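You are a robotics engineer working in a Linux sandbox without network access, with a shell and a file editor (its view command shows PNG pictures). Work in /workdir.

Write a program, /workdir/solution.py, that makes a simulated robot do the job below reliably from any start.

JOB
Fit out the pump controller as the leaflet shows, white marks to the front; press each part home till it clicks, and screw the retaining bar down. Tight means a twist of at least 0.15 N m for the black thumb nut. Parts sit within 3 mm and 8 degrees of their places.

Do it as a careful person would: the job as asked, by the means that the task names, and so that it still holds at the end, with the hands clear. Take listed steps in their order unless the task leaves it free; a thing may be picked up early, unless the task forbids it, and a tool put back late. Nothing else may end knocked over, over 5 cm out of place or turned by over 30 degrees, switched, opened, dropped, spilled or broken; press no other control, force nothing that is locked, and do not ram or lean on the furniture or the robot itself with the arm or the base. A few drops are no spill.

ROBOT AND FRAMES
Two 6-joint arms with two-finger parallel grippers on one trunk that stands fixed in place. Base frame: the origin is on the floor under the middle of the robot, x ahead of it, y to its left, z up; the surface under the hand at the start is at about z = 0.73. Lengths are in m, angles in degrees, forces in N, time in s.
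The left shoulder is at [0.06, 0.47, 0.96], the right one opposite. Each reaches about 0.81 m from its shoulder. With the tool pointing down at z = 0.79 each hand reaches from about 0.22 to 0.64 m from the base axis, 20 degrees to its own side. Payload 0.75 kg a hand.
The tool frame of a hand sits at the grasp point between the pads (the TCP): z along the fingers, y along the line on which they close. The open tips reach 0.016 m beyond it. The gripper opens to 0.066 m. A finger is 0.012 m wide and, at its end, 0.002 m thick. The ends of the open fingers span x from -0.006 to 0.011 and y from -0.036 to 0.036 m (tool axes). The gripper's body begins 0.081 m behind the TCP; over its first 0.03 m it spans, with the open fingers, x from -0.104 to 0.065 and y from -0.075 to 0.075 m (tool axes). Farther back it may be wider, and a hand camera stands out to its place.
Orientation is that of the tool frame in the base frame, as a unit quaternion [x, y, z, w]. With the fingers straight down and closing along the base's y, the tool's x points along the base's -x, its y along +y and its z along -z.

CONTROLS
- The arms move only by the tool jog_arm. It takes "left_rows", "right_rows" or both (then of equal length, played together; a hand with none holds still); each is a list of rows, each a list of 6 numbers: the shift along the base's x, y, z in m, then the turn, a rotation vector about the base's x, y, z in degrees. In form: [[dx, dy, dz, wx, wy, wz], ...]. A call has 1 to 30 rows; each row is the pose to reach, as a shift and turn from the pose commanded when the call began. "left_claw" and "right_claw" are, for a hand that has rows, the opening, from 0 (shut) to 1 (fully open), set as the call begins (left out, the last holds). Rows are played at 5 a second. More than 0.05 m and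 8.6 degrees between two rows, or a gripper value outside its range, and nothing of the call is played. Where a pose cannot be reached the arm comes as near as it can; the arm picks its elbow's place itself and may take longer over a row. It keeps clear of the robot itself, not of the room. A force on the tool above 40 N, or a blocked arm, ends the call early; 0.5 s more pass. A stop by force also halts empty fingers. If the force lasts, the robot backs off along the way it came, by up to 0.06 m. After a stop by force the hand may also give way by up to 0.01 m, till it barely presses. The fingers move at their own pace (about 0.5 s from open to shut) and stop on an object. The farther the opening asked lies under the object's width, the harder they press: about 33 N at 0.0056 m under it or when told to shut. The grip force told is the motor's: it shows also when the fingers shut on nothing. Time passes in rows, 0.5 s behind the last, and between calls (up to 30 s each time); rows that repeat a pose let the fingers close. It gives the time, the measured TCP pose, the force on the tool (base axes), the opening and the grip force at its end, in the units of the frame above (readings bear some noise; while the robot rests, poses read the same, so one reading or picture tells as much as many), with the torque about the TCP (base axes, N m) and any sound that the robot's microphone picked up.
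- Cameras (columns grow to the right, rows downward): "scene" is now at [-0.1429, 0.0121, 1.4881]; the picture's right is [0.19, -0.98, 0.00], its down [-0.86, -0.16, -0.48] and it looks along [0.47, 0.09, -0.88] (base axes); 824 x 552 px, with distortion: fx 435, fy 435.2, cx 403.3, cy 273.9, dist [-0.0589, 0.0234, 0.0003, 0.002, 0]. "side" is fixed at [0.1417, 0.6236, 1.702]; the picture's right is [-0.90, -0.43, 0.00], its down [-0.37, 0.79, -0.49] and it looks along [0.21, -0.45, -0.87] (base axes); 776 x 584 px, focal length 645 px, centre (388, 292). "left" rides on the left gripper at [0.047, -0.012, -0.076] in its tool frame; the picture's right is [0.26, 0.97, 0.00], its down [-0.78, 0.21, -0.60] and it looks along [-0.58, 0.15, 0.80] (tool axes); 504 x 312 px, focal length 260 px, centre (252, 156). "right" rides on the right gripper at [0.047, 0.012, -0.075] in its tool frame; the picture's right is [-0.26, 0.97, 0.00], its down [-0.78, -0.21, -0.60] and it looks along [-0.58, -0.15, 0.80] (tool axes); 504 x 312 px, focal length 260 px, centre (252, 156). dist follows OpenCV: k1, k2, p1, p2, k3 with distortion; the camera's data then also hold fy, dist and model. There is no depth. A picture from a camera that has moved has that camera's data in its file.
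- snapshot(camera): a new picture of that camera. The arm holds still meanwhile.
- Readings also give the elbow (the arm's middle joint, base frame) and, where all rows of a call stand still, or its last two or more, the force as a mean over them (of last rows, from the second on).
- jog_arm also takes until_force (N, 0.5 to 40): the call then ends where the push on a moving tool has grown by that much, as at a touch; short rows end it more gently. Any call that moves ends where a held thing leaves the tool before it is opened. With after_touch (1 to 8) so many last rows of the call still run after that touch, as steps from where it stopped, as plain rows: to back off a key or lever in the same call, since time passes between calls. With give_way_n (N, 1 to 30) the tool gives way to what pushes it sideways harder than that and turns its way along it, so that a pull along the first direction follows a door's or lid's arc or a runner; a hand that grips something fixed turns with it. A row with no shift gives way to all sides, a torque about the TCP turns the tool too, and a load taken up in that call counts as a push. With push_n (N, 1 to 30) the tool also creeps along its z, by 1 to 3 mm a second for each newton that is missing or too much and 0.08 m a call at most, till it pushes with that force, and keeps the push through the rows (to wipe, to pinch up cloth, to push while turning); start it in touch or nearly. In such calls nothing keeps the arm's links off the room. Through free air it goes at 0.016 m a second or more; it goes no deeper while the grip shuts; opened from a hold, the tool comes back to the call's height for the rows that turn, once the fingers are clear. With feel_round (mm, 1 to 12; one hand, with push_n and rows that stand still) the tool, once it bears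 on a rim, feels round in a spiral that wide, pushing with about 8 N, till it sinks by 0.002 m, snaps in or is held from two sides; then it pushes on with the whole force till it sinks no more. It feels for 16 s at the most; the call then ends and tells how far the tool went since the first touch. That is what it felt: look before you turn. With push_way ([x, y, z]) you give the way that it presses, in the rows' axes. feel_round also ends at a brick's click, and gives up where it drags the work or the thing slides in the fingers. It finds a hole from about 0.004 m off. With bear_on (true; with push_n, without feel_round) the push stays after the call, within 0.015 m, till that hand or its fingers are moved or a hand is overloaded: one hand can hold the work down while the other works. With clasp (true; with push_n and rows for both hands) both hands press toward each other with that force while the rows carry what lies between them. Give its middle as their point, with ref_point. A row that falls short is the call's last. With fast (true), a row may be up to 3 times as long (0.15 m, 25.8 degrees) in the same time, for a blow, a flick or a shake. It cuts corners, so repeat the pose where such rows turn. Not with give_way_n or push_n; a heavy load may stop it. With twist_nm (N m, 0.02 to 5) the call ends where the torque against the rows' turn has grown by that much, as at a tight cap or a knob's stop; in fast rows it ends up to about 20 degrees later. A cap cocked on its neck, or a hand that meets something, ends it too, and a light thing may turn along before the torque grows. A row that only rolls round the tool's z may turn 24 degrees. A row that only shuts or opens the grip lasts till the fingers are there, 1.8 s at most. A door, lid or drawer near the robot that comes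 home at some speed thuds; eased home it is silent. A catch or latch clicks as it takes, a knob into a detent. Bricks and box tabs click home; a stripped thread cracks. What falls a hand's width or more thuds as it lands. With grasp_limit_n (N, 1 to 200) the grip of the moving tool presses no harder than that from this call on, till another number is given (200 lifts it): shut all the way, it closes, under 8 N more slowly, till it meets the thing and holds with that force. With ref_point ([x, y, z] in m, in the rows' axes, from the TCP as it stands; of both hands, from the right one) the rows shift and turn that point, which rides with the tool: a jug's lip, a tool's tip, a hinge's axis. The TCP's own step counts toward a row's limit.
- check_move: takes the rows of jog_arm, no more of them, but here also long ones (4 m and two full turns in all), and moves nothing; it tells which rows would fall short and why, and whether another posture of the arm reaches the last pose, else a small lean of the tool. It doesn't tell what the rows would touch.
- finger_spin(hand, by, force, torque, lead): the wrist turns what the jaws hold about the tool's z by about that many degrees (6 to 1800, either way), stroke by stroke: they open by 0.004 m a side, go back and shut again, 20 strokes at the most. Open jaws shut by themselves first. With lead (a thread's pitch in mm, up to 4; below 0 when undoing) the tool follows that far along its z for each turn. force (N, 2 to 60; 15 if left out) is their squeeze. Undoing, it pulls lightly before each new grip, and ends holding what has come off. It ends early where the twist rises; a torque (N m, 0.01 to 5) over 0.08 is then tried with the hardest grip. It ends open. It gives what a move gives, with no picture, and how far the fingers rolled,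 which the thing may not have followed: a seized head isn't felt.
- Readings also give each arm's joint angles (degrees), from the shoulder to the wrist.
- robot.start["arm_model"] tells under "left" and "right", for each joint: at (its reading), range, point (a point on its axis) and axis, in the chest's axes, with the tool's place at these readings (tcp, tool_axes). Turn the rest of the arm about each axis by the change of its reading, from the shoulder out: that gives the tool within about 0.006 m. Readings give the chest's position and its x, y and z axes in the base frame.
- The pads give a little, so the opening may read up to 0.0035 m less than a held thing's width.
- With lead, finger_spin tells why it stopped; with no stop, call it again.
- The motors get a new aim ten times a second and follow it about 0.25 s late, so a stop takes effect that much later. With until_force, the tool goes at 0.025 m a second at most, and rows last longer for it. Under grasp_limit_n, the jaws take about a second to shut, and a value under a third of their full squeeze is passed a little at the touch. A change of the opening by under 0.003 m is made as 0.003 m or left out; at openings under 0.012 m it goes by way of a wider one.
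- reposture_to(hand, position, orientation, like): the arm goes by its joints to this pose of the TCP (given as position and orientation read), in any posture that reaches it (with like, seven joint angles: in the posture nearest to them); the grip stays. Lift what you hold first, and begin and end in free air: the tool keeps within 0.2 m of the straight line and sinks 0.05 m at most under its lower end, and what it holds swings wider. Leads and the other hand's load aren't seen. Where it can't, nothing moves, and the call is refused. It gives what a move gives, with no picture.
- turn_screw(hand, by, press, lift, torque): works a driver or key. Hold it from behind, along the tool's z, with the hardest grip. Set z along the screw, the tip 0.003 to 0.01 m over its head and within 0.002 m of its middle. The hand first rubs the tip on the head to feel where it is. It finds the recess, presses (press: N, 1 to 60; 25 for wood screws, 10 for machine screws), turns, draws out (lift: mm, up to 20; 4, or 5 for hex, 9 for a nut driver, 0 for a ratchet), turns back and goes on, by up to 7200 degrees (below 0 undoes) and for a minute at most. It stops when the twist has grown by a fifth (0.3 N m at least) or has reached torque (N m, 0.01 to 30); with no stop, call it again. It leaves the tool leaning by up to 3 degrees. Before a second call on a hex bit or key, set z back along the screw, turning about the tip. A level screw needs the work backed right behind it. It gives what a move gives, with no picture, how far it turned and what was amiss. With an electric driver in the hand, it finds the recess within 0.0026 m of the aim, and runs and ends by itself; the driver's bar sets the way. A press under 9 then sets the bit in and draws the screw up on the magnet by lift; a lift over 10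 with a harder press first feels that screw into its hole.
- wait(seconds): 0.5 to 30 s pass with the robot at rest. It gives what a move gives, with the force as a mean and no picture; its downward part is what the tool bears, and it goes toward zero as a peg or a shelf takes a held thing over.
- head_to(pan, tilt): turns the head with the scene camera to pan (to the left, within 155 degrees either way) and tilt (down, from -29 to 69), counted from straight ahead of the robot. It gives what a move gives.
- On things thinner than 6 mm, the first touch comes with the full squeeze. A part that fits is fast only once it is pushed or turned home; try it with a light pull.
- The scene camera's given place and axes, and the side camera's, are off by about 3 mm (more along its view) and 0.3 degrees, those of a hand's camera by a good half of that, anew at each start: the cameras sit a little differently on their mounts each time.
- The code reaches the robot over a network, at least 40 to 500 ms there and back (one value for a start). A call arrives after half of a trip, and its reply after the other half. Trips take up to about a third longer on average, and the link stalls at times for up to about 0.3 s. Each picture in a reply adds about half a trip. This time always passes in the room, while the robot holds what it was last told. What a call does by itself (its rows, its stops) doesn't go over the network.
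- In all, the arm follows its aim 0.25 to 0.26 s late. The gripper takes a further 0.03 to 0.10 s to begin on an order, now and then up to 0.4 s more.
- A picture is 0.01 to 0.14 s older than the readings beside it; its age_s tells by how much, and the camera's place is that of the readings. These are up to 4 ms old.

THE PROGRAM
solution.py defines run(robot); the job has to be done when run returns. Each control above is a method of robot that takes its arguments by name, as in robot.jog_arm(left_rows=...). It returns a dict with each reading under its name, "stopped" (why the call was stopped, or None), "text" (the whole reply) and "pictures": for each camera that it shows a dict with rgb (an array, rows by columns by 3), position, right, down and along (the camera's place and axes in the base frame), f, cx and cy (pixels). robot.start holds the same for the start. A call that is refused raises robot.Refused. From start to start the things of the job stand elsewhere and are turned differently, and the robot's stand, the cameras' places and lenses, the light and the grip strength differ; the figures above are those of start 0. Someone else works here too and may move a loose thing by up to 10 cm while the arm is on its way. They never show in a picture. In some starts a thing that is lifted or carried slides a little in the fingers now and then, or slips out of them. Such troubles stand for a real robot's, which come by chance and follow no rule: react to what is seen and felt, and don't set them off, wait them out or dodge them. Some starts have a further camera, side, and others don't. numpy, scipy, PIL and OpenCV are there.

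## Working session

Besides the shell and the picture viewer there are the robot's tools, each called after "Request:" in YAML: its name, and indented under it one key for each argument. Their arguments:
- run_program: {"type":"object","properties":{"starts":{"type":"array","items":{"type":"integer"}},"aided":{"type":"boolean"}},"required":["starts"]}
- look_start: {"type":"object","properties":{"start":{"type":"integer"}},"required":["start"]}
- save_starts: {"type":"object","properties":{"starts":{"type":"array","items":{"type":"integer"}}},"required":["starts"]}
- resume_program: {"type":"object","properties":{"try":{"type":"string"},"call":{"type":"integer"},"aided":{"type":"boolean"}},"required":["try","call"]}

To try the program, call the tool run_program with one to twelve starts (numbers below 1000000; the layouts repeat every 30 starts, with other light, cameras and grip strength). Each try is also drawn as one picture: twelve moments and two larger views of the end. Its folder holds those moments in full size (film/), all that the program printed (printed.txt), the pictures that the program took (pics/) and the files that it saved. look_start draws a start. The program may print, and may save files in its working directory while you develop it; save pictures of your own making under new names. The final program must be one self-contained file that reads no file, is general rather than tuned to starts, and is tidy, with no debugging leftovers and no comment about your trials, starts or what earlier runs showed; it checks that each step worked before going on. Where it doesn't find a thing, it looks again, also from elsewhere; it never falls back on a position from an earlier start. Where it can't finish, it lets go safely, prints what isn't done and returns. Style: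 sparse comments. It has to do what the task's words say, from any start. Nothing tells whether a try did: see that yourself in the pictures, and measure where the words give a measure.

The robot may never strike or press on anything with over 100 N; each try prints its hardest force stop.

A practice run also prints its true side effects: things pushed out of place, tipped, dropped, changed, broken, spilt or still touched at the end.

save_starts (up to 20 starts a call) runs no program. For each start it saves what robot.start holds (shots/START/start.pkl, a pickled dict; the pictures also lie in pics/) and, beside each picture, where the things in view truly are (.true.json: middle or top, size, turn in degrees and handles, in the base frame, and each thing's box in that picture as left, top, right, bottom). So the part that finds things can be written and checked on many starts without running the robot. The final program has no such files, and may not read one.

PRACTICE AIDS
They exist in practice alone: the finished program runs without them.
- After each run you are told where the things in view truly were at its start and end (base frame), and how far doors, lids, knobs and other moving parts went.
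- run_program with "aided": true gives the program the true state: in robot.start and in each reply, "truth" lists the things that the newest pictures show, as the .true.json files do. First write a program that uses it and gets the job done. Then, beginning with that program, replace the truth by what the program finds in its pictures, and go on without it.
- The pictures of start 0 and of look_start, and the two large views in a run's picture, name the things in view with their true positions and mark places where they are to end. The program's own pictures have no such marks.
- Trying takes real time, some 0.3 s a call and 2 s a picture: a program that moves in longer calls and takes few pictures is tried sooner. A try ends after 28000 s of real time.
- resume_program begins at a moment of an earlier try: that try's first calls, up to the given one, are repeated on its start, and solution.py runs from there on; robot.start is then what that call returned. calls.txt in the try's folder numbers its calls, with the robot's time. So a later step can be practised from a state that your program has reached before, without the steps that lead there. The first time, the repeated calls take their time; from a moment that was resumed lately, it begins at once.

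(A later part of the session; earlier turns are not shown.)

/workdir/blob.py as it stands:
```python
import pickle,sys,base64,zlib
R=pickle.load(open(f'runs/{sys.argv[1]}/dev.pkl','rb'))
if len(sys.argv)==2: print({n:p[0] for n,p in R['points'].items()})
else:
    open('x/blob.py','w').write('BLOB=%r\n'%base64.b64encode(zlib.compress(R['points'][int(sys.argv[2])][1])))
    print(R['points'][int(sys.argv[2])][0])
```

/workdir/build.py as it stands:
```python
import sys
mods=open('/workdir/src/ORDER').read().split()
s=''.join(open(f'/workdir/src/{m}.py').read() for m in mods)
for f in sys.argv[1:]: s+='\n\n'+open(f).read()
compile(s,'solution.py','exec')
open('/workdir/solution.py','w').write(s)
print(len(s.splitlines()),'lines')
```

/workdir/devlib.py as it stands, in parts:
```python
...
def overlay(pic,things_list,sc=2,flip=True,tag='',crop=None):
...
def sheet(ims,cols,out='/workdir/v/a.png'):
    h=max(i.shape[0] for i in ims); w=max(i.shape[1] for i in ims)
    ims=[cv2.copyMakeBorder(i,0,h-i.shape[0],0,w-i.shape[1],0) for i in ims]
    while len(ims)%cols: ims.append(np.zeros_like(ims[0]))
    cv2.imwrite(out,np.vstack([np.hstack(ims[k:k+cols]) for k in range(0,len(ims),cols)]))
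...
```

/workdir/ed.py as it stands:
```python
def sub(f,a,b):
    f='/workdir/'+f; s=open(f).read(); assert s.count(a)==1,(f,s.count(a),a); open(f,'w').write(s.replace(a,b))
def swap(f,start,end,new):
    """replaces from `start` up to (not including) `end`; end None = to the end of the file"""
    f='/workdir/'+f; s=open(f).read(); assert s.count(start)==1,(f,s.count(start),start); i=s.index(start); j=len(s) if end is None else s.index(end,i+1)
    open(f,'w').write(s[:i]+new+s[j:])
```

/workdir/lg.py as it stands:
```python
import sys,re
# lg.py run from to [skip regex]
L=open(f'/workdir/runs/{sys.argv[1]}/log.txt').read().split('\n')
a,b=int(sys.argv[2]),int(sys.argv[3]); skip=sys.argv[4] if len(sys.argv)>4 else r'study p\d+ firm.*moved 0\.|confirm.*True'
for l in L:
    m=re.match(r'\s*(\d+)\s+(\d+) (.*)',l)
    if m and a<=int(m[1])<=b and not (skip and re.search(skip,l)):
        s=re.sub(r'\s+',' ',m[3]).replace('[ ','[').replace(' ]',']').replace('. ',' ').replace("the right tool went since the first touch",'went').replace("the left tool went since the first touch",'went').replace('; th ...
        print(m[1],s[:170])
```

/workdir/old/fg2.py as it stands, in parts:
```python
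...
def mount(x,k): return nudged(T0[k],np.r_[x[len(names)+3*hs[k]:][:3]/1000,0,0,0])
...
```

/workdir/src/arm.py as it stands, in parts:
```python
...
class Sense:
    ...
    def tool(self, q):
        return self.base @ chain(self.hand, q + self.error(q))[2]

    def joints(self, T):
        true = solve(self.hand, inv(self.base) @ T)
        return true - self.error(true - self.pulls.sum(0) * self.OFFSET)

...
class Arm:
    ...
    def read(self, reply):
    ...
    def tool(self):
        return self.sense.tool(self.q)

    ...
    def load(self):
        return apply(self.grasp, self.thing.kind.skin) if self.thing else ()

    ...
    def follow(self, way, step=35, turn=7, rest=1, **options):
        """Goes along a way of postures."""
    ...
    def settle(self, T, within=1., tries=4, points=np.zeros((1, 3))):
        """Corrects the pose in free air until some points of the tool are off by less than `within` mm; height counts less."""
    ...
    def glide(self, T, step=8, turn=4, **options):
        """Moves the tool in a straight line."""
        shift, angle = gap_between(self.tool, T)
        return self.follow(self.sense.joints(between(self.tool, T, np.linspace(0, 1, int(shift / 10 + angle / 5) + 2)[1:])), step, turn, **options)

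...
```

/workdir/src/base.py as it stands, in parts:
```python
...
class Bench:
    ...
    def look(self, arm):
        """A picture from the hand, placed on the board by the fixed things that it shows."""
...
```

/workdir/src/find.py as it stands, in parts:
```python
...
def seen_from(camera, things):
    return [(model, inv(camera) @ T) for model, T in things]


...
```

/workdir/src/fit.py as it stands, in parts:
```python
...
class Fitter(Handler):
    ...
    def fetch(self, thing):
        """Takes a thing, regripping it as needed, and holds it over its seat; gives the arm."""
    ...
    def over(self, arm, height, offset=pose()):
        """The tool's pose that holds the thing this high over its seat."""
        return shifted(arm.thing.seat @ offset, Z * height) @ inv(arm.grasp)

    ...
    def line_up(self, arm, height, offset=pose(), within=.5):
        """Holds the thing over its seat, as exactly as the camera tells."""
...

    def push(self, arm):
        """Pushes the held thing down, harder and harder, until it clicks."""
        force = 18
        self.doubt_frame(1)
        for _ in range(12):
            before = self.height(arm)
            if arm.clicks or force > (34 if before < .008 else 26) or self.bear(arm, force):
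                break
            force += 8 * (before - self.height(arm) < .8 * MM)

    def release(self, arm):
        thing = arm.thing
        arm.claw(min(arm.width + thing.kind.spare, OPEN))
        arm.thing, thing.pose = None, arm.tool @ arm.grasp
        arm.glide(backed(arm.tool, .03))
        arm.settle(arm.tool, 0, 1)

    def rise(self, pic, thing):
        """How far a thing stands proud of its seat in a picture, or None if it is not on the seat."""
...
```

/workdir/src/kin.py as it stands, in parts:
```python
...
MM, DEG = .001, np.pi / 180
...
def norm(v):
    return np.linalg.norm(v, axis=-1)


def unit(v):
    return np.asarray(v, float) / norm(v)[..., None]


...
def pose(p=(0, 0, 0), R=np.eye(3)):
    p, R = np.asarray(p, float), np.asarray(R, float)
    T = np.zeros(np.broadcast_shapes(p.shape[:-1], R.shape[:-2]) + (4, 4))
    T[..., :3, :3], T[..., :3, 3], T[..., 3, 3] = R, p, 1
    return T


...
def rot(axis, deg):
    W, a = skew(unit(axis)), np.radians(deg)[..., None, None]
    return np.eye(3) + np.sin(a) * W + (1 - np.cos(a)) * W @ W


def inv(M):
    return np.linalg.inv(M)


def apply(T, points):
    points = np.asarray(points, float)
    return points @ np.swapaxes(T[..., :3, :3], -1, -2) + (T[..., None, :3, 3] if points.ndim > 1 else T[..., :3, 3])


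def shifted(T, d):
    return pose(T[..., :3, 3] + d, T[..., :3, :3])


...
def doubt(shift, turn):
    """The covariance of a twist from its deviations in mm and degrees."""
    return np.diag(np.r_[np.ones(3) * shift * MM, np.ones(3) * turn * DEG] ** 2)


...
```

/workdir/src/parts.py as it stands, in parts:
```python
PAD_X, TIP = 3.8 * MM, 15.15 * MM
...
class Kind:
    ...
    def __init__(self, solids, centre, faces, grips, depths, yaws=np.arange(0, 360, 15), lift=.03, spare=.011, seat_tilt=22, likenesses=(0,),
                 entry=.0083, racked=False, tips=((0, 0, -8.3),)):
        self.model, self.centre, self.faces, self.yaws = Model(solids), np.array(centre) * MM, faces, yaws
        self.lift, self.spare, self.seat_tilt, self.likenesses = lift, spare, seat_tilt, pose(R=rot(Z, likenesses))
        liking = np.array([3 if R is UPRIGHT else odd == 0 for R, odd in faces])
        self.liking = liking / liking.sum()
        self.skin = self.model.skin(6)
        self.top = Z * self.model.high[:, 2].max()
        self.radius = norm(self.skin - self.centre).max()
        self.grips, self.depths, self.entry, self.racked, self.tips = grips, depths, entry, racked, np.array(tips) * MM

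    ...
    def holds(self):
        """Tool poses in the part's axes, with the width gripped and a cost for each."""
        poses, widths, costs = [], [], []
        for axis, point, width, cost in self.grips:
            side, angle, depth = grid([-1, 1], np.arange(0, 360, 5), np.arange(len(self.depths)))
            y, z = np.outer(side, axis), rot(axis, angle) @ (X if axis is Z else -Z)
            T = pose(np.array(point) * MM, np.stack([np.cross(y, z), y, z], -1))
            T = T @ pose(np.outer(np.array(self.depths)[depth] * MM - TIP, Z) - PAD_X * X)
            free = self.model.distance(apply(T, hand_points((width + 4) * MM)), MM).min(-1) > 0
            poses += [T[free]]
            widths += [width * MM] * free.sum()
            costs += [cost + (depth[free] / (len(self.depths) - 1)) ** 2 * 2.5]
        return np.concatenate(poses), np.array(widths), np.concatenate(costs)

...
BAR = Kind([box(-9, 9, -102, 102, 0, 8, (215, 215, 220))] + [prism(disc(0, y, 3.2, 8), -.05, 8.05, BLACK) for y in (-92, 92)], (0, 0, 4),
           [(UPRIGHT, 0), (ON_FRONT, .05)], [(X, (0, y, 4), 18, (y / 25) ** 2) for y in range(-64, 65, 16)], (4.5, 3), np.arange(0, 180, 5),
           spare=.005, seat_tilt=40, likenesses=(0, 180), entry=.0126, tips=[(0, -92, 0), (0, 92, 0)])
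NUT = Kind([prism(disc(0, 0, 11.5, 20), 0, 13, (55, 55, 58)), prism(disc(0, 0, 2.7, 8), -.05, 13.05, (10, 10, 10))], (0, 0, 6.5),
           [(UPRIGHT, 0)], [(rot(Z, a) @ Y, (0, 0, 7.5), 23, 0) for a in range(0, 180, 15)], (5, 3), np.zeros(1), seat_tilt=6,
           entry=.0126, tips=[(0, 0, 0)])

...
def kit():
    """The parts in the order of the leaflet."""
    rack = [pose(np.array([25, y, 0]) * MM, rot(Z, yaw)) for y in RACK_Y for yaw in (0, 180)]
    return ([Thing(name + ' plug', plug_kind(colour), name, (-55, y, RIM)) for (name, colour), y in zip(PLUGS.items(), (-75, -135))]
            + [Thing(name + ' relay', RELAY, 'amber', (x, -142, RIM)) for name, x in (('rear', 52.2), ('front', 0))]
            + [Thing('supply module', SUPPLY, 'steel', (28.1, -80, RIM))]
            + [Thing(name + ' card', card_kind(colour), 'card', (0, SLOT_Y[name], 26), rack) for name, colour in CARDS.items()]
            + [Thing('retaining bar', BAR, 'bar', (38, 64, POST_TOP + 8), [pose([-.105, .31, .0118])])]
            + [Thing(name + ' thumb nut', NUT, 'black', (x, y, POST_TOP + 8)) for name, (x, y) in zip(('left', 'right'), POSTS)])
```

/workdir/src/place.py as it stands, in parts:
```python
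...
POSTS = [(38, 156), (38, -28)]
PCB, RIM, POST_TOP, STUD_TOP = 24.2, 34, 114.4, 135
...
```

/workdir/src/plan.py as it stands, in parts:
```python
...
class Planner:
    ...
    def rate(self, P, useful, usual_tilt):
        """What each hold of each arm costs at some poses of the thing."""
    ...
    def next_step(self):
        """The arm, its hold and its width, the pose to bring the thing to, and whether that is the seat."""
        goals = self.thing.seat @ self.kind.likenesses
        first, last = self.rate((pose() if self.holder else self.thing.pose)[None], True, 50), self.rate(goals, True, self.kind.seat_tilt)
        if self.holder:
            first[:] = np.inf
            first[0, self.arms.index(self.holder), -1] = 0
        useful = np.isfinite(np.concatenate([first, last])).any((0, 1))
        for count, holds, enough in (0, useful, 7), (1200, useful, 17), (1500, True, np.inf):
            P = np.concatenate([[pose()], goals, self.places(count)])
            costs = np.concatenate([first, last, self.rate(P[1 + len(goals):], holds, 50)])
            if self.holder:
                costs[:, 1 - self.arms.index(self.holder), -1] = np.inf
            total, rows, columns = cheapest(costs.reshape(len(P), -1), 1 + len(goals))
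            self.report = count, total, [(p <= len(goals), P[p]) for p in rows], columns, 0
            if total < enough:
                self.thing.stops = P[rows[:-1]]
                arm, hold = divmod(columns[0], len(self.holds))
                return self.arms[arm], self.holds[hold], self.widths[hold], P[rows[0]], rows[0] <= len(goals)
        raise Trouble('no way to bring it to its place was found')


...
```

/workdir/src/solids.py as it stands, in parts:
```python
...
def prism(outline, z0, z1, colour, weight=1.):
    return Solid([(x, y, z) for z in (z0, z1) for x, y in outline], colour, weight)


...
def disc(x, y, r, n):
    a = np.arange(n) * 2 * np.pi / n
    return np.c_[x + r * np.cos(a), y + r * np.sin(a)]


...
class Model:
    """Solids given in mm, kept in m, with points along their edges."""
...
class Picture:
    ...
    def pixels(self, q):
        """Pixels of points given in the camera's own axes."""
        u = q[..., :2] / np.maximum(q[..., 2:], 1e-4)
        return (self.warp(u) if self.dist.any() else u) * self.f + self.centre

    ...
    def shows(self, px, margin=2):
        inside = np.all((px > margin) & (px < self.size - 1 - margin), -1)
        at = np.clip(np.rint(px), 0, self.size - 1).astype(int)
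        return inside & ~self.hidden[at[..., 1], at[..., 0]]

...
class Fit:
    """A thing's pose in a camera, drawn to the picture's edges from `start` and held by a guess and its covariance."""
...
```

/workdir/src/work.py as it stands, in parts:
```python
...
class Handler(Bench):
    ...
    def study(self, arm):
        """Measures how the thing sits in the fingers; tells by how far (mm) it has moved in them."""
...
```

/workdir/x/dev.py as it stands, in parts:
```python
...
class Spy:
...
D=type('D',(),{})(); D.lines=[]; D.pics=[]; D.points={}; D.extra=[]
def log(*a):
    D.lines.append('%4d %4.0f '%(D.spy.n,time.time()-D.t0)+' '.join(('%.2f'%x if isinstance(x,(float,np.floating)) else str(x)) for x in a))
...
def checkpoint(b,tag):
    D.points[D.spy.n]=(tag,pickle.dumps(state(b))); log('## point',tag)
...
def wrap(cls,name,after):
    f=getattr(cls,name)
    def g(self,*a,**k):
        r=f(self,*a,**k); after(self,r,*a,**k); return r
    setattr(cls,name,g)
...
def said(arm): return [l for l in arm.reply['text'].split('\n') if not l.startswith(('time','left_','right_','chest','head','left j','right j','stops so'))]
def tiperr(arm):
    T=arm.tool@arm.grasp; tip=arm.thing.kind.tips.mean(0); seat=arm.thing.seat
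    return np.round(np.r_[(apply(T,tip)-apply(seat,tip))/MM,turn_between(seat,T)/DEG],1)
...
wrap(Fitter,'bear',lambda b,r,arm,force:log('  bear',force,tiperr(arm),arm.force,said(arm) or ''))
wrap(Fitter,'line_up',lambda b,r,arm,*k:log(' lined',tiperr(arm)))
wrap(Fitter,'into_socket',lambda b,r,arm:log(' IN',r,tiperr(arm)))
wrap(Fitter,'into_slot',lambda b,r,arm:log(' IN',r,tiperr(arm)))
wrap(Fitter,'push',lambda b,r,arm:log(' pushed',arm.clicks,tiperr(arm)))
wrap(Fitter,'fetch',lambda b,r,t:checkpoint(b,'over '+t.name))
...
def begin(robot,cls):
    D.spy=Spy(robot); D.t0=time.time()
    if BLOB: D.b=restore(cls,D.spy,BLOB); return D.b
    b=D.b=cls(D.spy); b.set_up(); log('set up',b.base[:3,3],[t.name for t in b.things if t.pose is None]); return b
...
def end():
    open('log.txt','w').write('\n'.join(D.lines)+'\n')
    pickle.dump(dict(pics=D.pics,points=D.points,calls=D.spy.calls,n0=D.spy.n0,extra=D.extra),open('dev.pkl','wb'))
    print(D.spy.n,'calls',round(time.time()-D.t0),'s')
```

```bash
cd /workdir && python lg.py 026_start4 440 730 'confirm.*True|picked True|plan|frame|study|lined|over' | cut -c1-110; cat > t1.py <<'E'
from pv import *
R=load('023_start4'); d=R['pics'][32]; p=getpic(d)
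a=overlay(p,[],sc=8,crop=((465,55),640))
R=load('026_start4'); ims=[a]
for k,d in enumerate(R['pics']):
    if d['cam']=='scene': continue
    p=getpic(d)
    for x,y in POSTS:
        q=apply(inv(p.place)@d['frame'],np.array([x,y,130])*MM); px=p.pixels(q)
        if q[2]>0 and p.shows(px,25) : ims.append((norm(q),k,px))
ims=[a]+[overlay(getpic(R['pics'][k]),[],sc=8,crop=(px,640),tag='%d %.3f'%(k,n)) for n,k,px in sorted(ims[1:],key=lambda v:v[0])[:4:2]]
sheet(ims,3)
E
python t1.py
```

```text
452  bear 18 [0.5 -0.3 4.9 0.1 0 0.2] [-5.7 4.9 15.7] 
453  bear 26 [0.5 -0.2 4.8 0.1 0 0.2] [2.2 -2.1 26.8] 
454  bear 34 [0.7 -0.3 4.7 0.1 -0 0.2] [3.6 -2.8 35.6] 
454  pushed 0 [0.7 -0.3 4.7 0.1 -0 0.2]
457  bear 18 [0.2 -0.2 3 -0.1 -0.1 0.1] [-3 3.2 14.] 
458  bear 18 [0.1 -0 2.9 -0 -0 0.1] [0.8 -1.4 17.6] 
459  bear 26 [-2 1.2 -1.6 0.4 0.5 0.1] [-0.1 0.4 21.1] ['heard: snap']
459  pushed 1 [-2 1.2 -1.6 0.4 0.5 0.1]
460  bear 0 [-1.5 0.4 -1.3 -0.1 0.1 -0.1] [1.9 -2.3 3.7] 
461  IN 1 [-0.2 -0.7 -1.1 -0.7 -0.3 -0.1]
465  rise p5 blue card -0.53 0.57 [0 0.1 -0.5 -0.1 -0.3 -0.2]
465 ## point done blue card
494  bear 18 [1.6 0.9 2.4 -0.1 -0.1 0.] [-2.5 2.5 14.5] 
495  bear 18 [1.5 1.5 2.1 0.1 0.1 -0.1] [-0.3 2.3 17.1] 
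496  bear 26 [-0.3 2.2 -1.6 0.4 0.4 -0.3] [7.9 -7.2 25.6] ['heard: snap']
496  pushed 1 [-0.3 2.2 -1.6 0.4 0.4 -0.3]
497  bear 0 [0.5 0.9 -1.4 -0.3 -0.1 -0.3] [4 -4.9 3.9] 
498  IN 1 [0.9 0.7 -1.4 -0.2 -0.6 -0.1]
502  rise p16 black card -0.27 0.60 [-0.1 0.1 -0.3 -0.3 -0.3 0.1]
502 ## point done black card
523  bear 18 [1 1.5 0.7 0 -0.1 -0.2] [0.2 -0.5 13.3] 
524  bear 18 [0.9 1.5 -1.1 0.1 0 -0.2] [1.9 -2.2 18.4] ['heard: snap']
524  pushed 1 [0.9 1.5 -1.1 0.1 0 -0.2]
525  bear 0 [0.6 1.3 -1 0.1 0.1 -0.1] [2.6 -3.4 2.8] 
526  IN 1 [0.5 0.8 -1.3 -0.1 0.1 -0.1]
530  rise p25 orange card 0.44 0.72 [0 0.1 0.4 -0.3 0.2 0.1]
530 ## point done orange card
```

View /workdir/v/a.png

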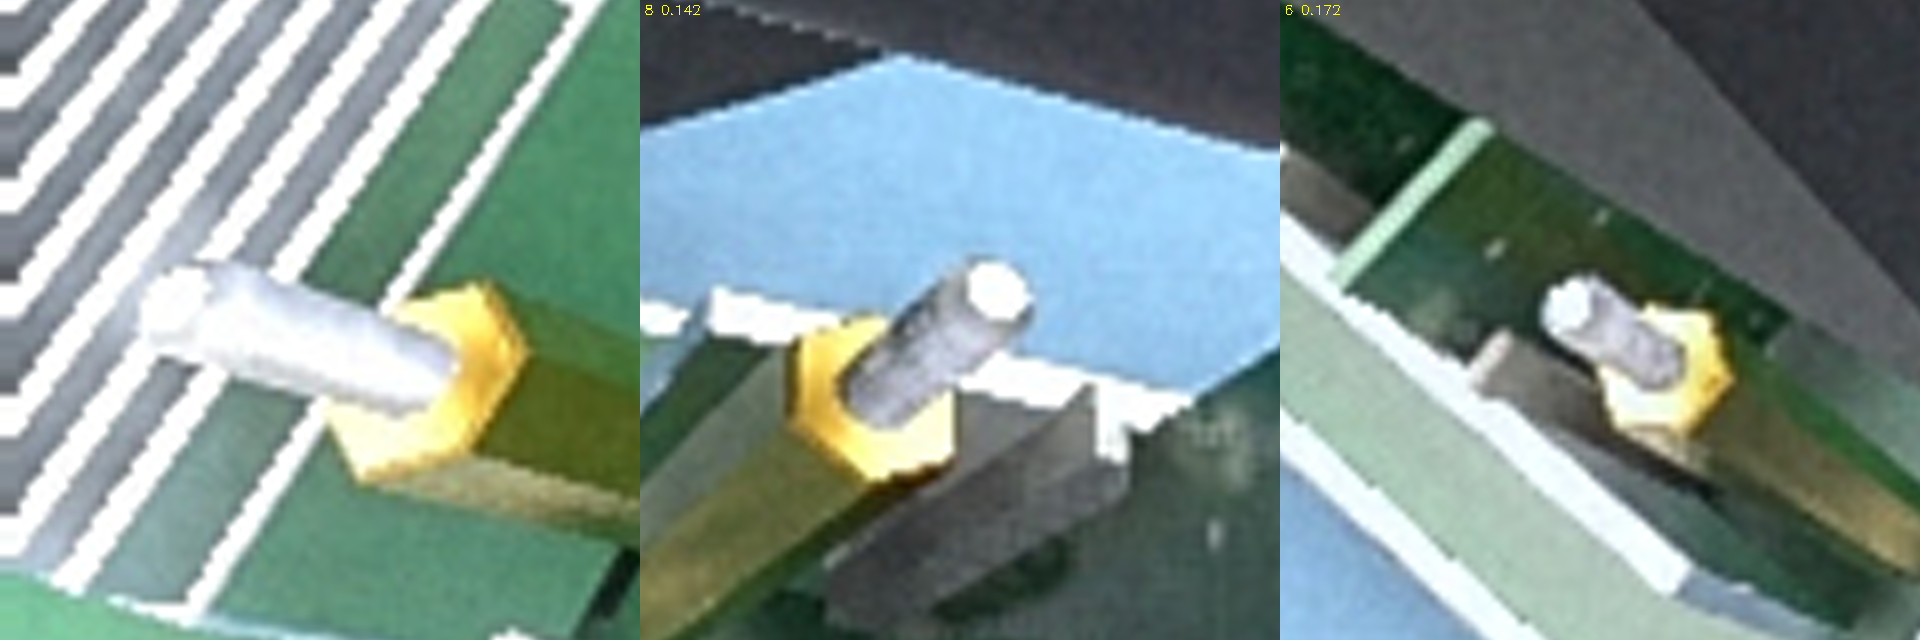

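```bash
cd /workdir && python - <<'E'
from ed import *
sub('src/parts.py','entry=.0083, racked=False, tips=((0, 0, -8.3),)):','entry=.0083, drop=0, racked=False, tips=((0, 0, -8.3),)):')
sub('src/parts.py','self.entry, self.racked, self.tips = grips, depths, entry, racked,','self.entry, self.drop, self.racked, self.tips = grips, depths, entry, drop, racked,')
sub('src/parts.py','likenesses=(0, 180), entry=.0126,','likenesses=(0, 180), entry=.0206, drop=.006,')
sub('src/parts.py',"(38, 64, POST_TOP + 8), [pose","(38, 64, POST_TOP), [pose")
sub('src/plan.py',"self.rate(goals, True, self.kind.seat_tilt)","self.rate(shifted(goals, Z * self.kind.drop), True, self.kind.seat_tilt)")
sub('src/fit.py','''    def push(self, arm):''','''    def onto_studs(self, arm):
        """Lowers the bar over both studs; tells whether both are in its holes."""
        kind = arm.thing.kind
        self.line_up(arm, kind.entry + .003, within=.6)
        for height in kind.entry - .006, kind.drop:
            arm.glide(self.over(arm, height), step=1.5)
            self.study(arm)
            if self.height(arm) > kind.entry - .003:
                return False
        return True

    def push(self, arm):''')
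sub('x/dev.py',"wrap(Fitter,'push',","wrap(Fitter,'onto_studs',lambda b,r,arm:log(' IN',r,tiperr(arm),b.height(arm)/MM))\nwrap(Fitter,'push',")
E
python blob.py 026_start4 530; cat > x/e5.py <<'E'
def run(robot):
    try:
        b=begin(robot,Fitter); t=b.things[10]
        for k in range(6):
            arm=b.fetch(t)
            ok=b.onto_studs(arm)
            if ok and k>3: break
            arm.glide(shifted(arm.tool,Z*(t.kind.entry+.012-min(b.height(arm),t.kind.entry))),step=4); b.study(arm)
        if ok:
            b.release(arm); b.rise(b.look(arm),t); t.pose,t.done=t.seat,True; checkpoint(b,'done bar')
    except Exception: log(traceback.format_exc())
    end(); print(D.lines[-1][-300:])
E
python build.py x/dev.py x/blob.py x/e5.py
```

```text
done orange card
1699 lines
```

Request:
resume_program:
  try: "026_start4"
  call: 530

```text
start 4: the program ran to its end; ended at 996 s after 23 calls; force stops 0; side effects: rack bar is still touched; picture: runs/027_start4/film.png
truly, at the start (base frame, m): retaining bar middle [0.287, 0.41, 0.756], turned -90.0 degrees; red plug-in card middle [0.417, 0.364, 0.793], turned -90.0 degrees; yellow plug-in card middle [0.417, 0.499, 0.793], turned -90.0 degrees; blue plug-in card middle [0.417, 0.411, 0.793], turned 90.0 degrees; black plug-in card middle [0.417, 0.319, 0.793], turned -90.0 degrees; orange plug-in card middle [0.417, 0.454, 0.793], turned -90.0 degrees; supply module middle [0.371, -0.352, 0.758], turned -90.0 degrees; amber relay middle [0.456, -0.175, 0.75], turned -105.0 degrees; amber relay middle [0.382, -0.266, 0.75], turned -112.0 degrees; green terminal plug middle [0.277, -0.076, 0.748], turned -146.0 degrees; grey terminal plug middle [0.402, -0.131, 0.748], turned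 123.0 degrees; black thumb nut middle [0.314, -0.178, 0.747], turned 71.0 degrees; black thumb nut middle [0.254, -0.224, 0.747], turned -110.0 degrees; controller frame middle [0.392, 0.1, 0.807], turned -90.0 degrees; controller kit board middle [0.362, 0.1, 0.745], turned -90.0 degrees; controller leaflet middle [0.707, 0.328, 0.863], turned -90.0 degrees
truly, at the end (base frame, m): retaining bar middle [0.43, 0.165, 0.887], turned 89.0 degrees; red plug-in card middle [0.392, 0.227, 0.819], turned -90.0 degrees; yellow plug-in card middle [0.392, 0.195, 0.819], turned -90.0 degrees; blue plug-in card middle [0.391, 0.163, 0.819], turned -91.0 degrees; black plug-in card middle [0.391, 0.131, 0.819], turned -90.0 degrees; orange plug-in card middle [0.391, 0.1, 0.819], turned -90.0 degrees; supply module middle [0.418, 0.019, 0.798], turned -91.0 degrees; amber relay middle [0.389, -0.043, 0.788], turned -90.0 degrees; amber relay middle [0.442, -0.043, 0.788], turned -90.0 degrees; green terminal plug middle [0.335, 0.025, 0.779], turned -91.0 degrees; grey terminal plug middle [0.335, -0.035, 0.779], turned -91.0 degrees; black thumb nut middle [0.314, -0.178, 0.747], turned 71.0 degrees; black thumb nut middle [0.254, -0.224, 0.747], turned -110.0 degrees; controller frame middle [0.391, 0.099, 0.807], turned -91.0 degrees; controller kit board middle [0.362, 0.1, 0.745], turned -90.0 degrees; controller leaflet middle [0.707, 0.328, 0.863], turned -90.0 degrees
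553 calls 35 s
self.line_up(arm, kind.entry + .003, within=.6)
    ~~~~~~~~~~~~^^^^^^^^^^^^^^^^^^^^^^^^^^^^^^^^^^^
  File "solution.py", line 1629, in g
    r=f(self,*a,**k); after(self,r,*a,**k); return r
                      ~~~~~^^^^^^^^^^^^^^^
TypeError: <lambda>() got an unexpected keyword argument 'within'
```

```bash
cd /workdir && python - <<'E'
from ed import *
sub('x/dev.py',"lambda b,r,arm,*k:log(' lined'","lambda b,r,arm,*k,**kw:log(' lined'")
sub('src/parts.py','entry=.0083, drop=0, racked=False,','entry=.0083, drop=0, pad=PAD_X, racked=False,')
sub('src/parts.py','self.entry, self.drop, self.racked, self.tips = grips, depths, entry, drop, racked,','self.pad = grips, depths, pad\n        self.entry, self.drop, self.racked, self.tips = entry, drop, racked,')
sub('src/parts.py','Z) - PAD_X * X)','Z) - self.pad * X)')
sub('src/parts.py','entry=.0126, tips=[(0, 0, 0)])','entry=.0126, pad=.0012, tips=[(0, 0, 0)])')
E
grep -n "self.pad" src/parts.py; cat > x/e5.py <<'E'
def run(robot):
    try:
        b=begin(robot,Fitter); t=b.things[10]
        for k in range(6):
            arm=b.fetch(t)
            ok=b.onto_studs(arm)
            if ok and k>2: break
            arm.glide(shifted(arm.tool,Z*(t.kind.entry+.012-min(b.height(arm),t.kind.entry))),step=4); b.study(arm)
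        if ok:
            b.release(arm); b.rise(b.look(arm),t); t.pose,t.done=t.seat,True; checkpoint(b,'done bar')
            t=b.things[11]; arm=b.fetch(t); b.line_up(arm,t.kind.entry+.003); checkpoint(b,'lined nut')
            arm.glide(b.over(arm,t.kind.entry-.005),step=1.5); log('down',tiperr(arm),arm.force,said(arm)); b.study(arm)
    except Exception: log(traceback.format_exc())
    end(); print(D.lines[-1][-300:])
E
python build.py x/dev.py x/blob.py x/e5.py
```

```text
19:        self.grips, self.depths, self.pad = grips, depths, pad
30:            T = T @ pose(np.outer(np.array(self.depths)[depth] * MM - TIP, Z) - self.pad * X)
1702 lines
```

Request:
resume_program:
  try: "026_start4"
  call: 530

```text
start 4: the program ran to its end; ended at 1144 s after 119 calls; force stops 0; side effects: rack nut1 is still touched; picture: runs/028_start4/film.png
truly, at the start (base frame, m): retaining bar middle [0.287, 0.41, 0.756], turned -90.0 degrees; red plug-in card middle [0.417, 0.364, 0.793], turned -90.0 degrees; yellow plug-in card middle [0.417, 0.499, 0.793], turned -90.0 degrees; blue plug-in card middle [0.417, 0.411, 0.793], turned 90.0 degrees; black plug-in card middle [0.417, 0.319, 0.793], turned -90.0 degrees; orange plug-in card middle [0.417, 0.454, 0.793], turned -90.0 degrees; supply module middle [0.371, -0.352, 0.758], turned -90.0 degrees; amber relay middle [0.456, -0.175, 0.75], turned -105.0 degrees; amber relay middle [0.382, -0.266, 0.75], turned -112.0 degrees; green terminal plug middle [0.277, -0.076, 0.748], turned -146.0 degrees; grey terminal plug middle [0.402, -0.131, 0.748], turned 123.0 degrees; black thumb nut middle [0.314, -0.178, 0.747], turned 71.0 degrees; black thumb nut middle [0.254, -0.224, 0.747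], turned -110.0 degrees; controller frame middle [0.392, 0.1, 0.807], turned -90.0 degrees; controller kit board middle [0.362, 0.1, 0.745], turned -90.0 degrees; controller leaflet middle [0.707, 0.328, 0.863], turned -90.0 degrees
truly, at the end (base frame, m): retaining bar middle [0.429, 0.164, 0.859], turned 89.0 degrees; red plug-in card middle [0.392, 0.227, 0.819], turned -90.0 degrees; yellow plug-in card middle [0.392, 0.195, 0.819], turned -90.0 degrees; blue plug-in card middle [0.391, 0.163, 0.819], turned -91.0 degrees; black plug-in card middle [0.391, 0.131, 0.819], turned -90.0 degrees; orange plug-in card middle [0.391, 0.099, 0.819], turned -90.0 degrees; supply module middle [0.418, 0.019, 0.798], turned -91.0 degrees; amber relay middle [0.389, -0.043, 0.788], turned -90.0 degrees; amber relay middle [0.442, -0.043, 0.788], turned -90.0 degrees; green terminal plug middle [0.335, 0.025, 0.779], turned -91.0 degrees; grey terminal plug middle [0.335, -0.035, 0.779], turned -91.0 degrees; black thumb nut middle [0.314, -0.178, 0.747], turned 71.0 degrees; black thumb nut middle [0.43, 0.252, 0.882], turned -116.0 degrees; controller frame middle [0.391, 0.099, 0.807], turned -91.0 degrees; controller kit board middle [0.362, 0.1, 0.745], turned -90.0 degrees; controller leaflet middle [0.707, 0.328, 0.863], turned -90.0 degrees
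649 calls 222 s
 649  222   study p43 firm 0.77 0.03 0.77 moved 0.08  gap 22.0 [ 0.1 -1.1 10.8 -0.1 -0.1  0.1]
```

```bash
cd /workdir && python lg.py 028_start4 530 730 'picked True|frame|over' | cut -c1-110 | grep -v "study.*moved 0.[0-4].*\[.* 2[2-9]\.. "; python pv.py 2 1.8 0 028_start4 7 9 34 43
```

```text
532  confirm p0 retaining bar True 0.82 0.85 1.20 [-104.8 310.4 17.4] up [-0.15 -0.02 0.99]
532 plan retaining bar 0 3.05 L w18 c0.4 10>5(seat)
534  confirm p1 retaining bar True 0.75 0.90 1.20 [-105.3 310.9 17.3] up [-0.15 -0.02 0.99]
539  study p2 firm 0.52 1.18 0.53 moved 1.54 gap 17.6 
539 plan retaining bar 0 2.08 L w18 c0.0 -1>4(seat)
541  study p3 firm 0.72 0.46 0.75 moved 0.52 gap 17.6 [-1.8 -0.2 38 0.2 0.2 -0.]
543  study p4 firm 0.74 0.27 0.76 moved 0.52 gap 17.6 [-0.2 0.4 22.3 0.1 0.3 0.]
552  lined [0.1 -0.1 24.3 -0.3 0 0.1]
554  study p8 firm 0.74 0.20 0.77 moved 0.58 gap 17.6 [-0.3 0.1 14.1 0.3 0.3 0.2]
556  study p9 firm 0.73 0.22 0.77 moved 0.45 gap 17.6 [-0.5 -0.6 5.9 0 0.4 0.2]
556  IN True [-0.5 -0.6 5.9 0 0.4 0.2] 5.95
558  study p10 firm 0.75 0.64 0.77 moved 0.67 gap 17.4 [0.2 -1.3 33.9 -0.2 0.4 0.3]
558 plan retaining bar 0 2.15 L w18 c0.0 -1>5(seat)
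560  study p11 firm 0.77 0.22 0.78 moved 0.46 gap 17.4 [0.2 -0.4 39 -0.3 0.2 0.1]
562  study p12 firm 0.78 0.23 0.80 moved 0.30 gap 17.4 [0.9 -0.4 23 0.2 0.3 0.]
568  lined [-0 0 22.9 0 0.1 0.1]
570  study p15 firm 0.79 0.39 0.80 moved 1.04 gap 17.2 [-0.2 0 13.8 0.6 0.3 0.1]
572  study p16 firm 0.78 0.37 0.77 moved 1.03 gap 17.2 [-0 -0.6 5.6 0.4 0.2 -0.]
572  IN True [-0 -0.6 5.6 0.4 0.2 -0.] 6.18
574  study p17 firm 0.78 0.10 0.78 moved 0.19 gap 17.2 [0 -0.9 32 0.3 0.3 -0.1]
574 plan retaining bar 0 2.11 L w18 c0.0 -1>6(seat)
576  study p18 firm 0.64 0.68 0.65 moved 0.80 gap 17.2 [0.6 -0.7 40.4 -0.3 0.2 0.1]
586  lined [0.2 0.1 24.3 0 0.1 -0.]
588  study p23 firm 0.73 1.70 0.75 moved 2.12 gap 16.9 [0.2 -1.1 13.8 -1 0.2 0.1]
590  study p24 firm 0.71 0.58 0.73 moved 1.15 gap 16.9 [0.4 -1.4 13.8 -0.9 -0.4 0.1]
590  IN True [0.4 -1.4 13.8 -0.9 -0.4 0.1] 15.21
592  study p25 firm 0.67 0.05 0.68 moved 0.26 gap 16.9 [1.6 -2 30.2 -1 -0.5 0.2]
592 plan retaining bar 0 2.19 L w18 c0.0 -1>8(seat)
594  study p26 firm 0.75 0.33 0.76 moved 0.40 gap 16.9 [-0 -0.6 36.1 -0 0.1 0.3]
599  lined [0.3 0.2 23.4 0.2 -0 -0.1]
601  study p29 firm 0.77 0.13 0.77 moved 0.23 gap 16.9 [0.5 0.3 15 0.2 0.1 -0.1]
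603  study p30 firm 0.77 0.68 0.78 moved 1.19 gap 16.9 [0.2 -0.1 6.7 0.5 0.2 -0.1]
603  IN True [0.2 -0.1 6.7 0.5 0.2 -0.1] 7.46
607  rise p31 retaining bar -3.20 0.74 [-0.5 -0.2 -3.2 -0.5 -0.1 -0.2]
607 ## point done bar
607 plan left thumb nut 1200 10.07 R w23 c0.0 5>5(-124,-85 up) L w23 c0.0 0>0(seat)
610  confirm p32 left thumb nut True 0.68 0.57 0.97 [-138.2 -324.8 6.4] up [0 -0 1.]
615  study p33 LOOSE 0.64 3.15 0.74 moved 2.83 [0.9 -0.3 -1.5 -0.4 -1.7 -0.3] gap 20.7 
615 plan left thumb nut 1200 7.90 R w23 c0.0 -1>7(-120,-87 up) L w23 c0.0 0>0(seat)
617  study p34 firm 0.76 0.11 0.77 moved 0.15 gap 20.7 
624  confirm p35 left thumb nut True 0.68 0.54 0.95 [-121.3 -86.2 6.5] up [0.01 -0.01 1.]
624 plan left thumb nut 0 1.87 L w23 c0.0 1>0(seat)
627  confirm p36 left thumb nut True 0.72 0.64 1.04 [-120.1 -86.9 6.4] up [0.01 -0.01 1.]
633  study p37 LOOSE 0.49 3.08 0.58 moved 2.86 [-0.1 1.1 -1.4 2.2 0.1 0.1] gap 22.0 
633 plan left thumb nut 0 0.44 L w23 c0.0 -1>3(seat)
635  study p38 firm 0.75 0.13 0.75 moved 0.15 gap 22.0 [0.5 0.6 33.4 0.1 -0 0.1]
637  study p39 firm 0.75 0.09 0.75 moved 0.15 gap 22.0 [0.9 0.1 17.3 0.2 -0.2 0.2]
640  study p40 firm 0.75 0.04 0.75 moved 0.08 gap 22.0 [-0.3 -1 14.5 0 0.1 -0.]
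643  study p41 firm 0.76 0.03 0.76 moved 0.09 gap 22.0 [0.3 -0.7 15.4 0.1 -0.1 0.1]
646  study p42 firm 0.76 0.02 0.76 moved 0.05 gap 22.0 [0 -1 15.3 0 -0.1 0.1]
647  lined [-0.5 -0.1 15.7 0 0.1 0.]
647 ## point lined nut
648 down [-0.3 -0.2 10.9 -0.2 -0.1 0.1] [0.2 1.2 13.3] []
649  study p43 firm 0.77 0.03 0.77 moved 0.08 gap 22.0 [0.1 -1.1 10.8 -0.1 -0.1 0.1]
```

View /workdir/v/a.png

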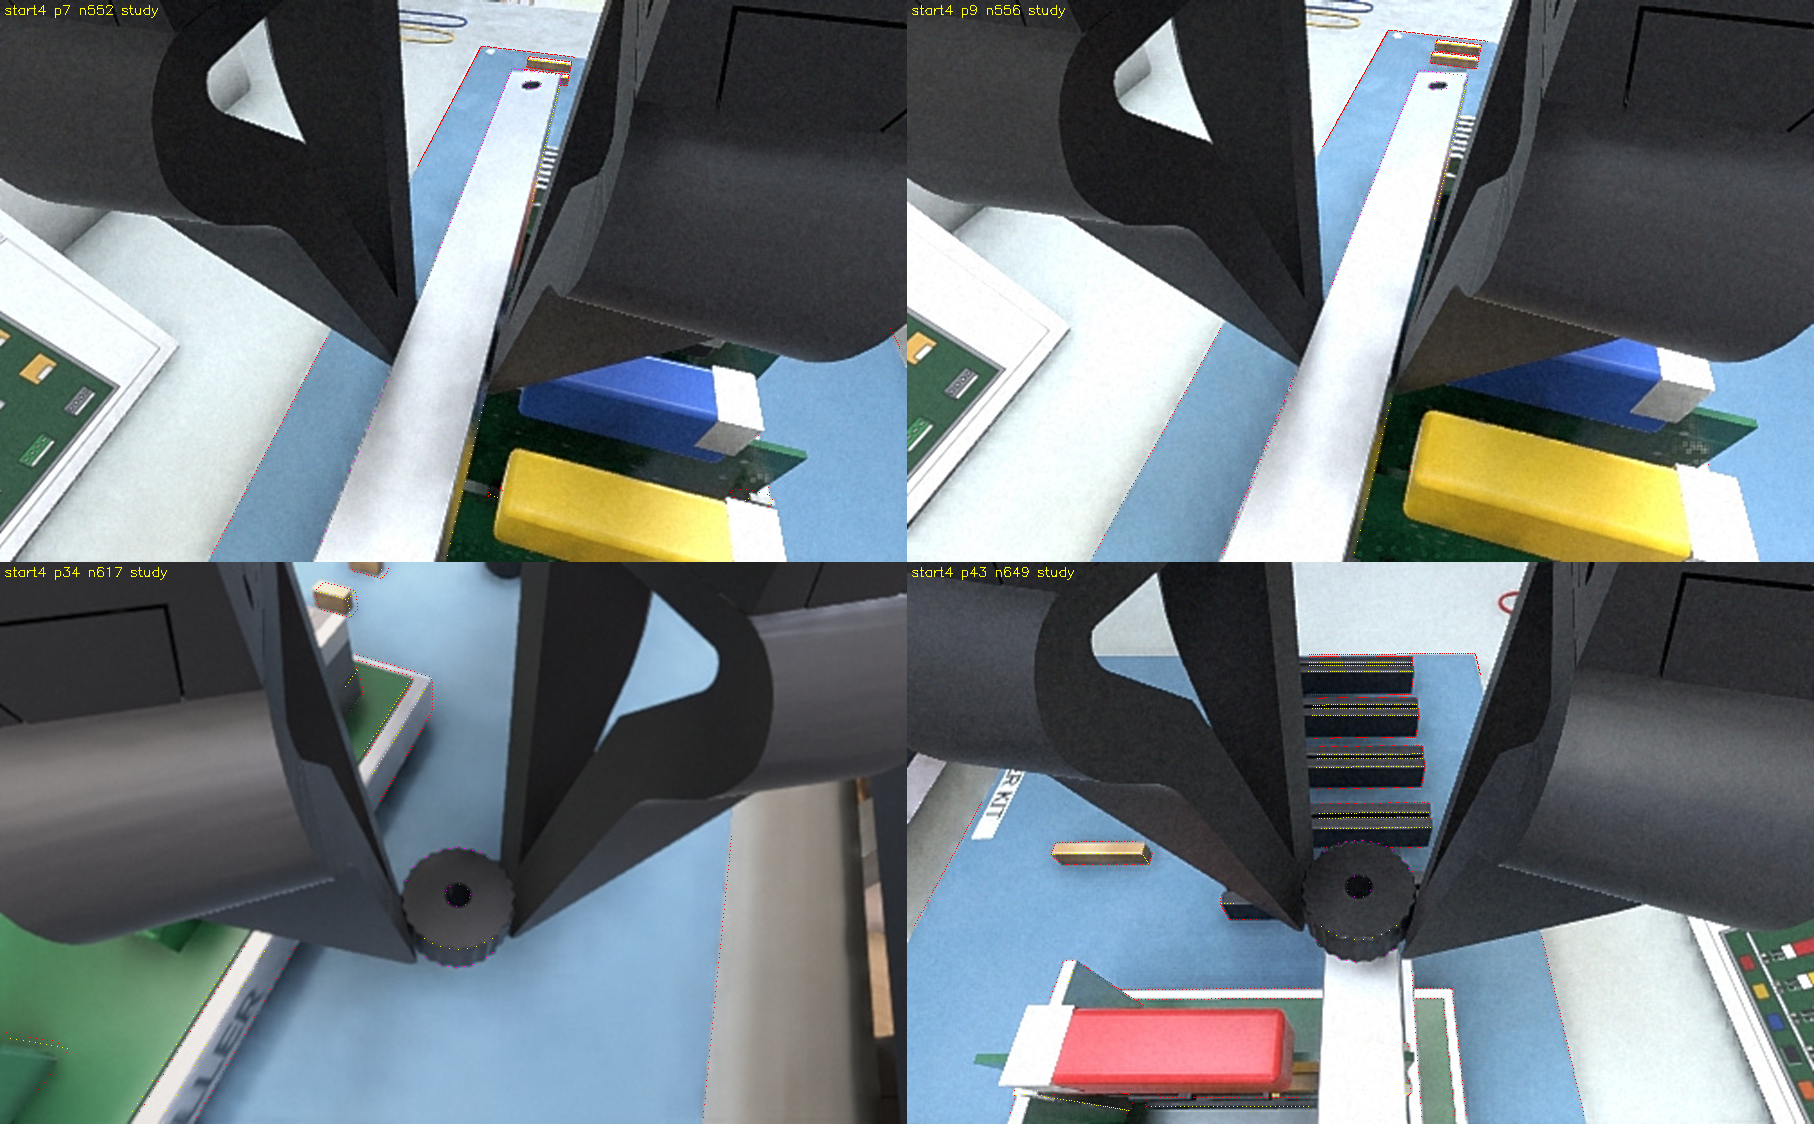

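```bash
cd /workdir && cat > t1.py <<'E'
from pv import *
R=load('028_start4'); K=kit(); ims=[]
def fitm(k,M,T,spread):
    p=getpic(R['pics'][k]); f=Fit(p,seen_from(p.place,[(M,T),(p.fixed,pose())]),spread,spans=(4,2.5,2,2)); return f,p
for r,h in [(11.5,13),(11.5,14),(11.2,14),(11,14),(10.8,14),(11,13)]:
    M=Model([prism(disc(0,0,r,20),0,h,(55,55,58)),prism(disc(0,0,2.7,8),-.05,h+.05,(10,10,10))]); out=[]
    for k in 32,35,36:
        T=R['pics'][k]['show'][-1][1]; T=pose(T[:3,3]*[1,1,0])
        f,p=fitm(k,M,T,doubt([2,2,.05],.05)); g,p=fitm(k,M,T,doubt([3,3,4],.05)); out.append('%.2f/%.2f z%.1f'%(f.score,g.score,(p.place@g.pose)[2,3]/MM))
    T=R['pics'][43]['show'][-1][1]; g,p=fitm(43,M,T,doubt([3,3,4],1)); out.append('%.2f %s'%(g.score,((p.place@g.pose)[:3,3]/MM).round(1)))
    print(r,h,*out,sep=' | ')
print((R['pics'][43]['frame']@np.r_[.038,.156,.135,1])/MM)
for k in 36,43:
    d=R['pics'][k]; p=getpic(d); ims.append(overlay(p,[],sc=7,crop=(p.pixels(apply(inv(p.place)@d['show'][-1][1],[0,0,.007])),600)))
d=R['pics'][1]; p=getpic(d); T=d['show'][-1][1]; print(T.round(3))
f,p=fitm(1,BAR.model,pose([-.105,.31,.012],rot(Z,0 if T[0,0]>0 else 180)),doubt([2,2,.1],[.1,.1,1])); print(f.score,(p.place@f.pose)[:3,3])
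ims.append(overlay(p,[[(BAR.model,f.pose)]],sc=4,crop=((250,90),600)))
d=R['pics'][31]; p=getpic(d); ims.append(overlay(p,[[(BAR.model,inv(p.place)@d['frame']@pose([.038,.064,.115]))]],sc=2.4,crop=((250,130),600)))
sheet(ims,4)
E
python t1.py
```

```text
11.5 | 13 | 0.69/0.70 z-0.5 | 0.68/0.69 z1.0 | 0.72/0.73 z-0.1 | 0.76 [ 38.7 153.3 133.3]
11.5 | 14 | 0.63/0.70 z-1.4 | 0.68/0.68 z-0.3 | 0.65/0.74 z-0.7 | 0.74 [ 38.7 153.8 131.6]
11.2 | 14 | 0.68/0.67 z-0.3 | 0.62/0.67 z2.4 | 0.71/0.70 z-0.3 | 0.73 [ 38.7 152.9 133.5]
11 | 14 | 0.65/0.66 z1.5 | 0.53/0.66 z4.3 | 0.67/0.69 z1.4 | 0.73 [ 38.7 152.3 134.6]
10.8 | 14 | 0.57/0.65 z3.2 | 0.43/0.65 z6.1 | 0.58/0.68 z3.0 | 0.73 [ 38.7 151.7 135.8]
11 | 13 | 0.61/0.69 z2.9 | 0.47/0.67 z5.5 | 0.63/0.72 z3.0 | 0.76 [ 38.7 151.8 136.4]
[  38.608  154.477  135.    1000.   ]
[[ 0.989 -0.012  0.15  -0.106]
 [ 0.009  1.     0.021  0.311]
 [-0.15  -0.02   0.989  0.013]
 [ 0.     0.     0.     1.   ]]
0.7211680376688244 [-0.105  0.31   0.012]
```

View /workdir/v/a.png

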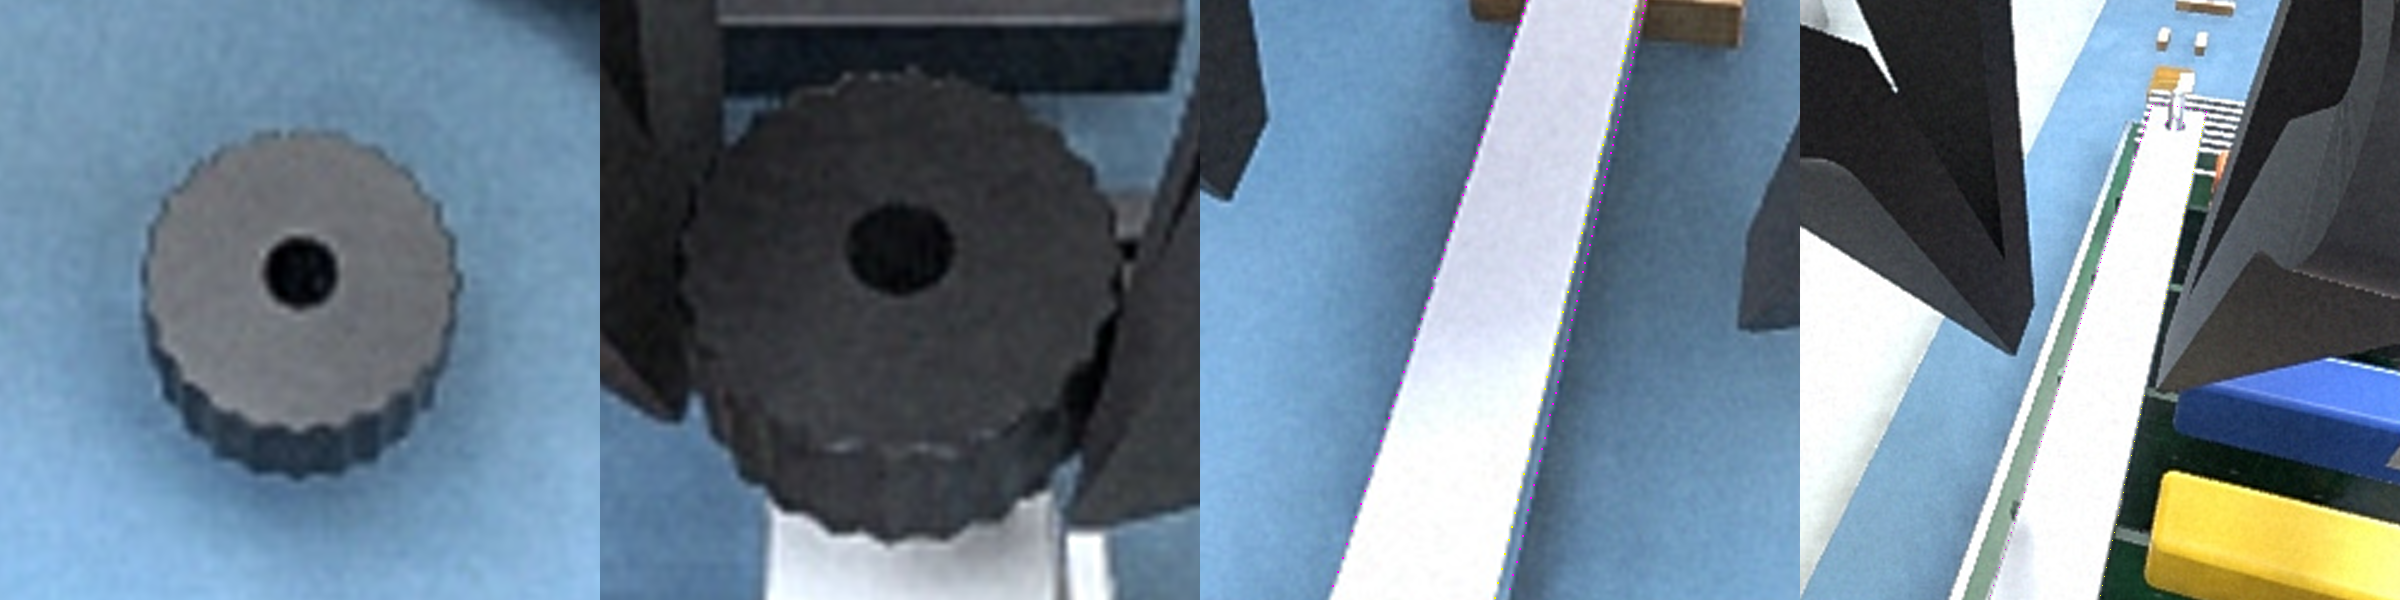

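```bash
cd /workdir && python blob.py 028_start4 647; cat > x/e5.py <<'E'
def run(robot):
    try:
        b=begin(robot,Fitter); a=b.arms['left']; t=a.thing
        g=a.grasp.copy(); g[:3,3]-=unit(g[:3,3]-a.sense.mount[:3,3])*.0026; a.grasp=g; log('grasp',a.grasp[:3,3]/MM,a.q/DEG)
        a.glide(b.over(a,.016)); a.settle(b.over(a,.016),.4,4,apply(a.grasp,t.kind.tips)); log('lined',tiperr(a))
        a.glide(b.over(a,.0105),step=1.5); log('down',tiperr(a),a.force,a.torque,said(a))
        for k in range(4):
            angs=-np.arange(1,7)*7.5-45*k
            a.follow(a.sense.joints(np.array([b.over(a,.0105,pose(R=rot(Z,x))) for x in angs])),turn=8); log('turned',tiperr(a),a.force,a.torque,a.q[5]/DEG,said(a))
            if abs(a.q[5])>115*DEG: break
        off=pose(R=rot(Z,angs[-1]))
        a.glide(b.over(a,.015,off),step=1.5); log('pull',tiperr(a),a.force,said(a))
        a.glide(b.over(a,.011,off),step=1.5); log('back',tiperr(a),a.force,said(a))
        for k in range(2):
            a.read(b.robot.finger_spin(hand='left',by=720,force=15,torque=.2,lead=1.)); log('spin',tiperr(a),a.force,a.gap,a.reply['time'],said(a))
        b.look(a); D.pics[-1]['show'].append((11,a.tool@a.grasp))
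    except Exception: log(traceback.format_exc())
    end(); print('\n'.join(D.lines)[-2500:])
E
python build.py x/dev.py x/blob.py x/e5.py
```

```text
lined nut
1706 lines
```

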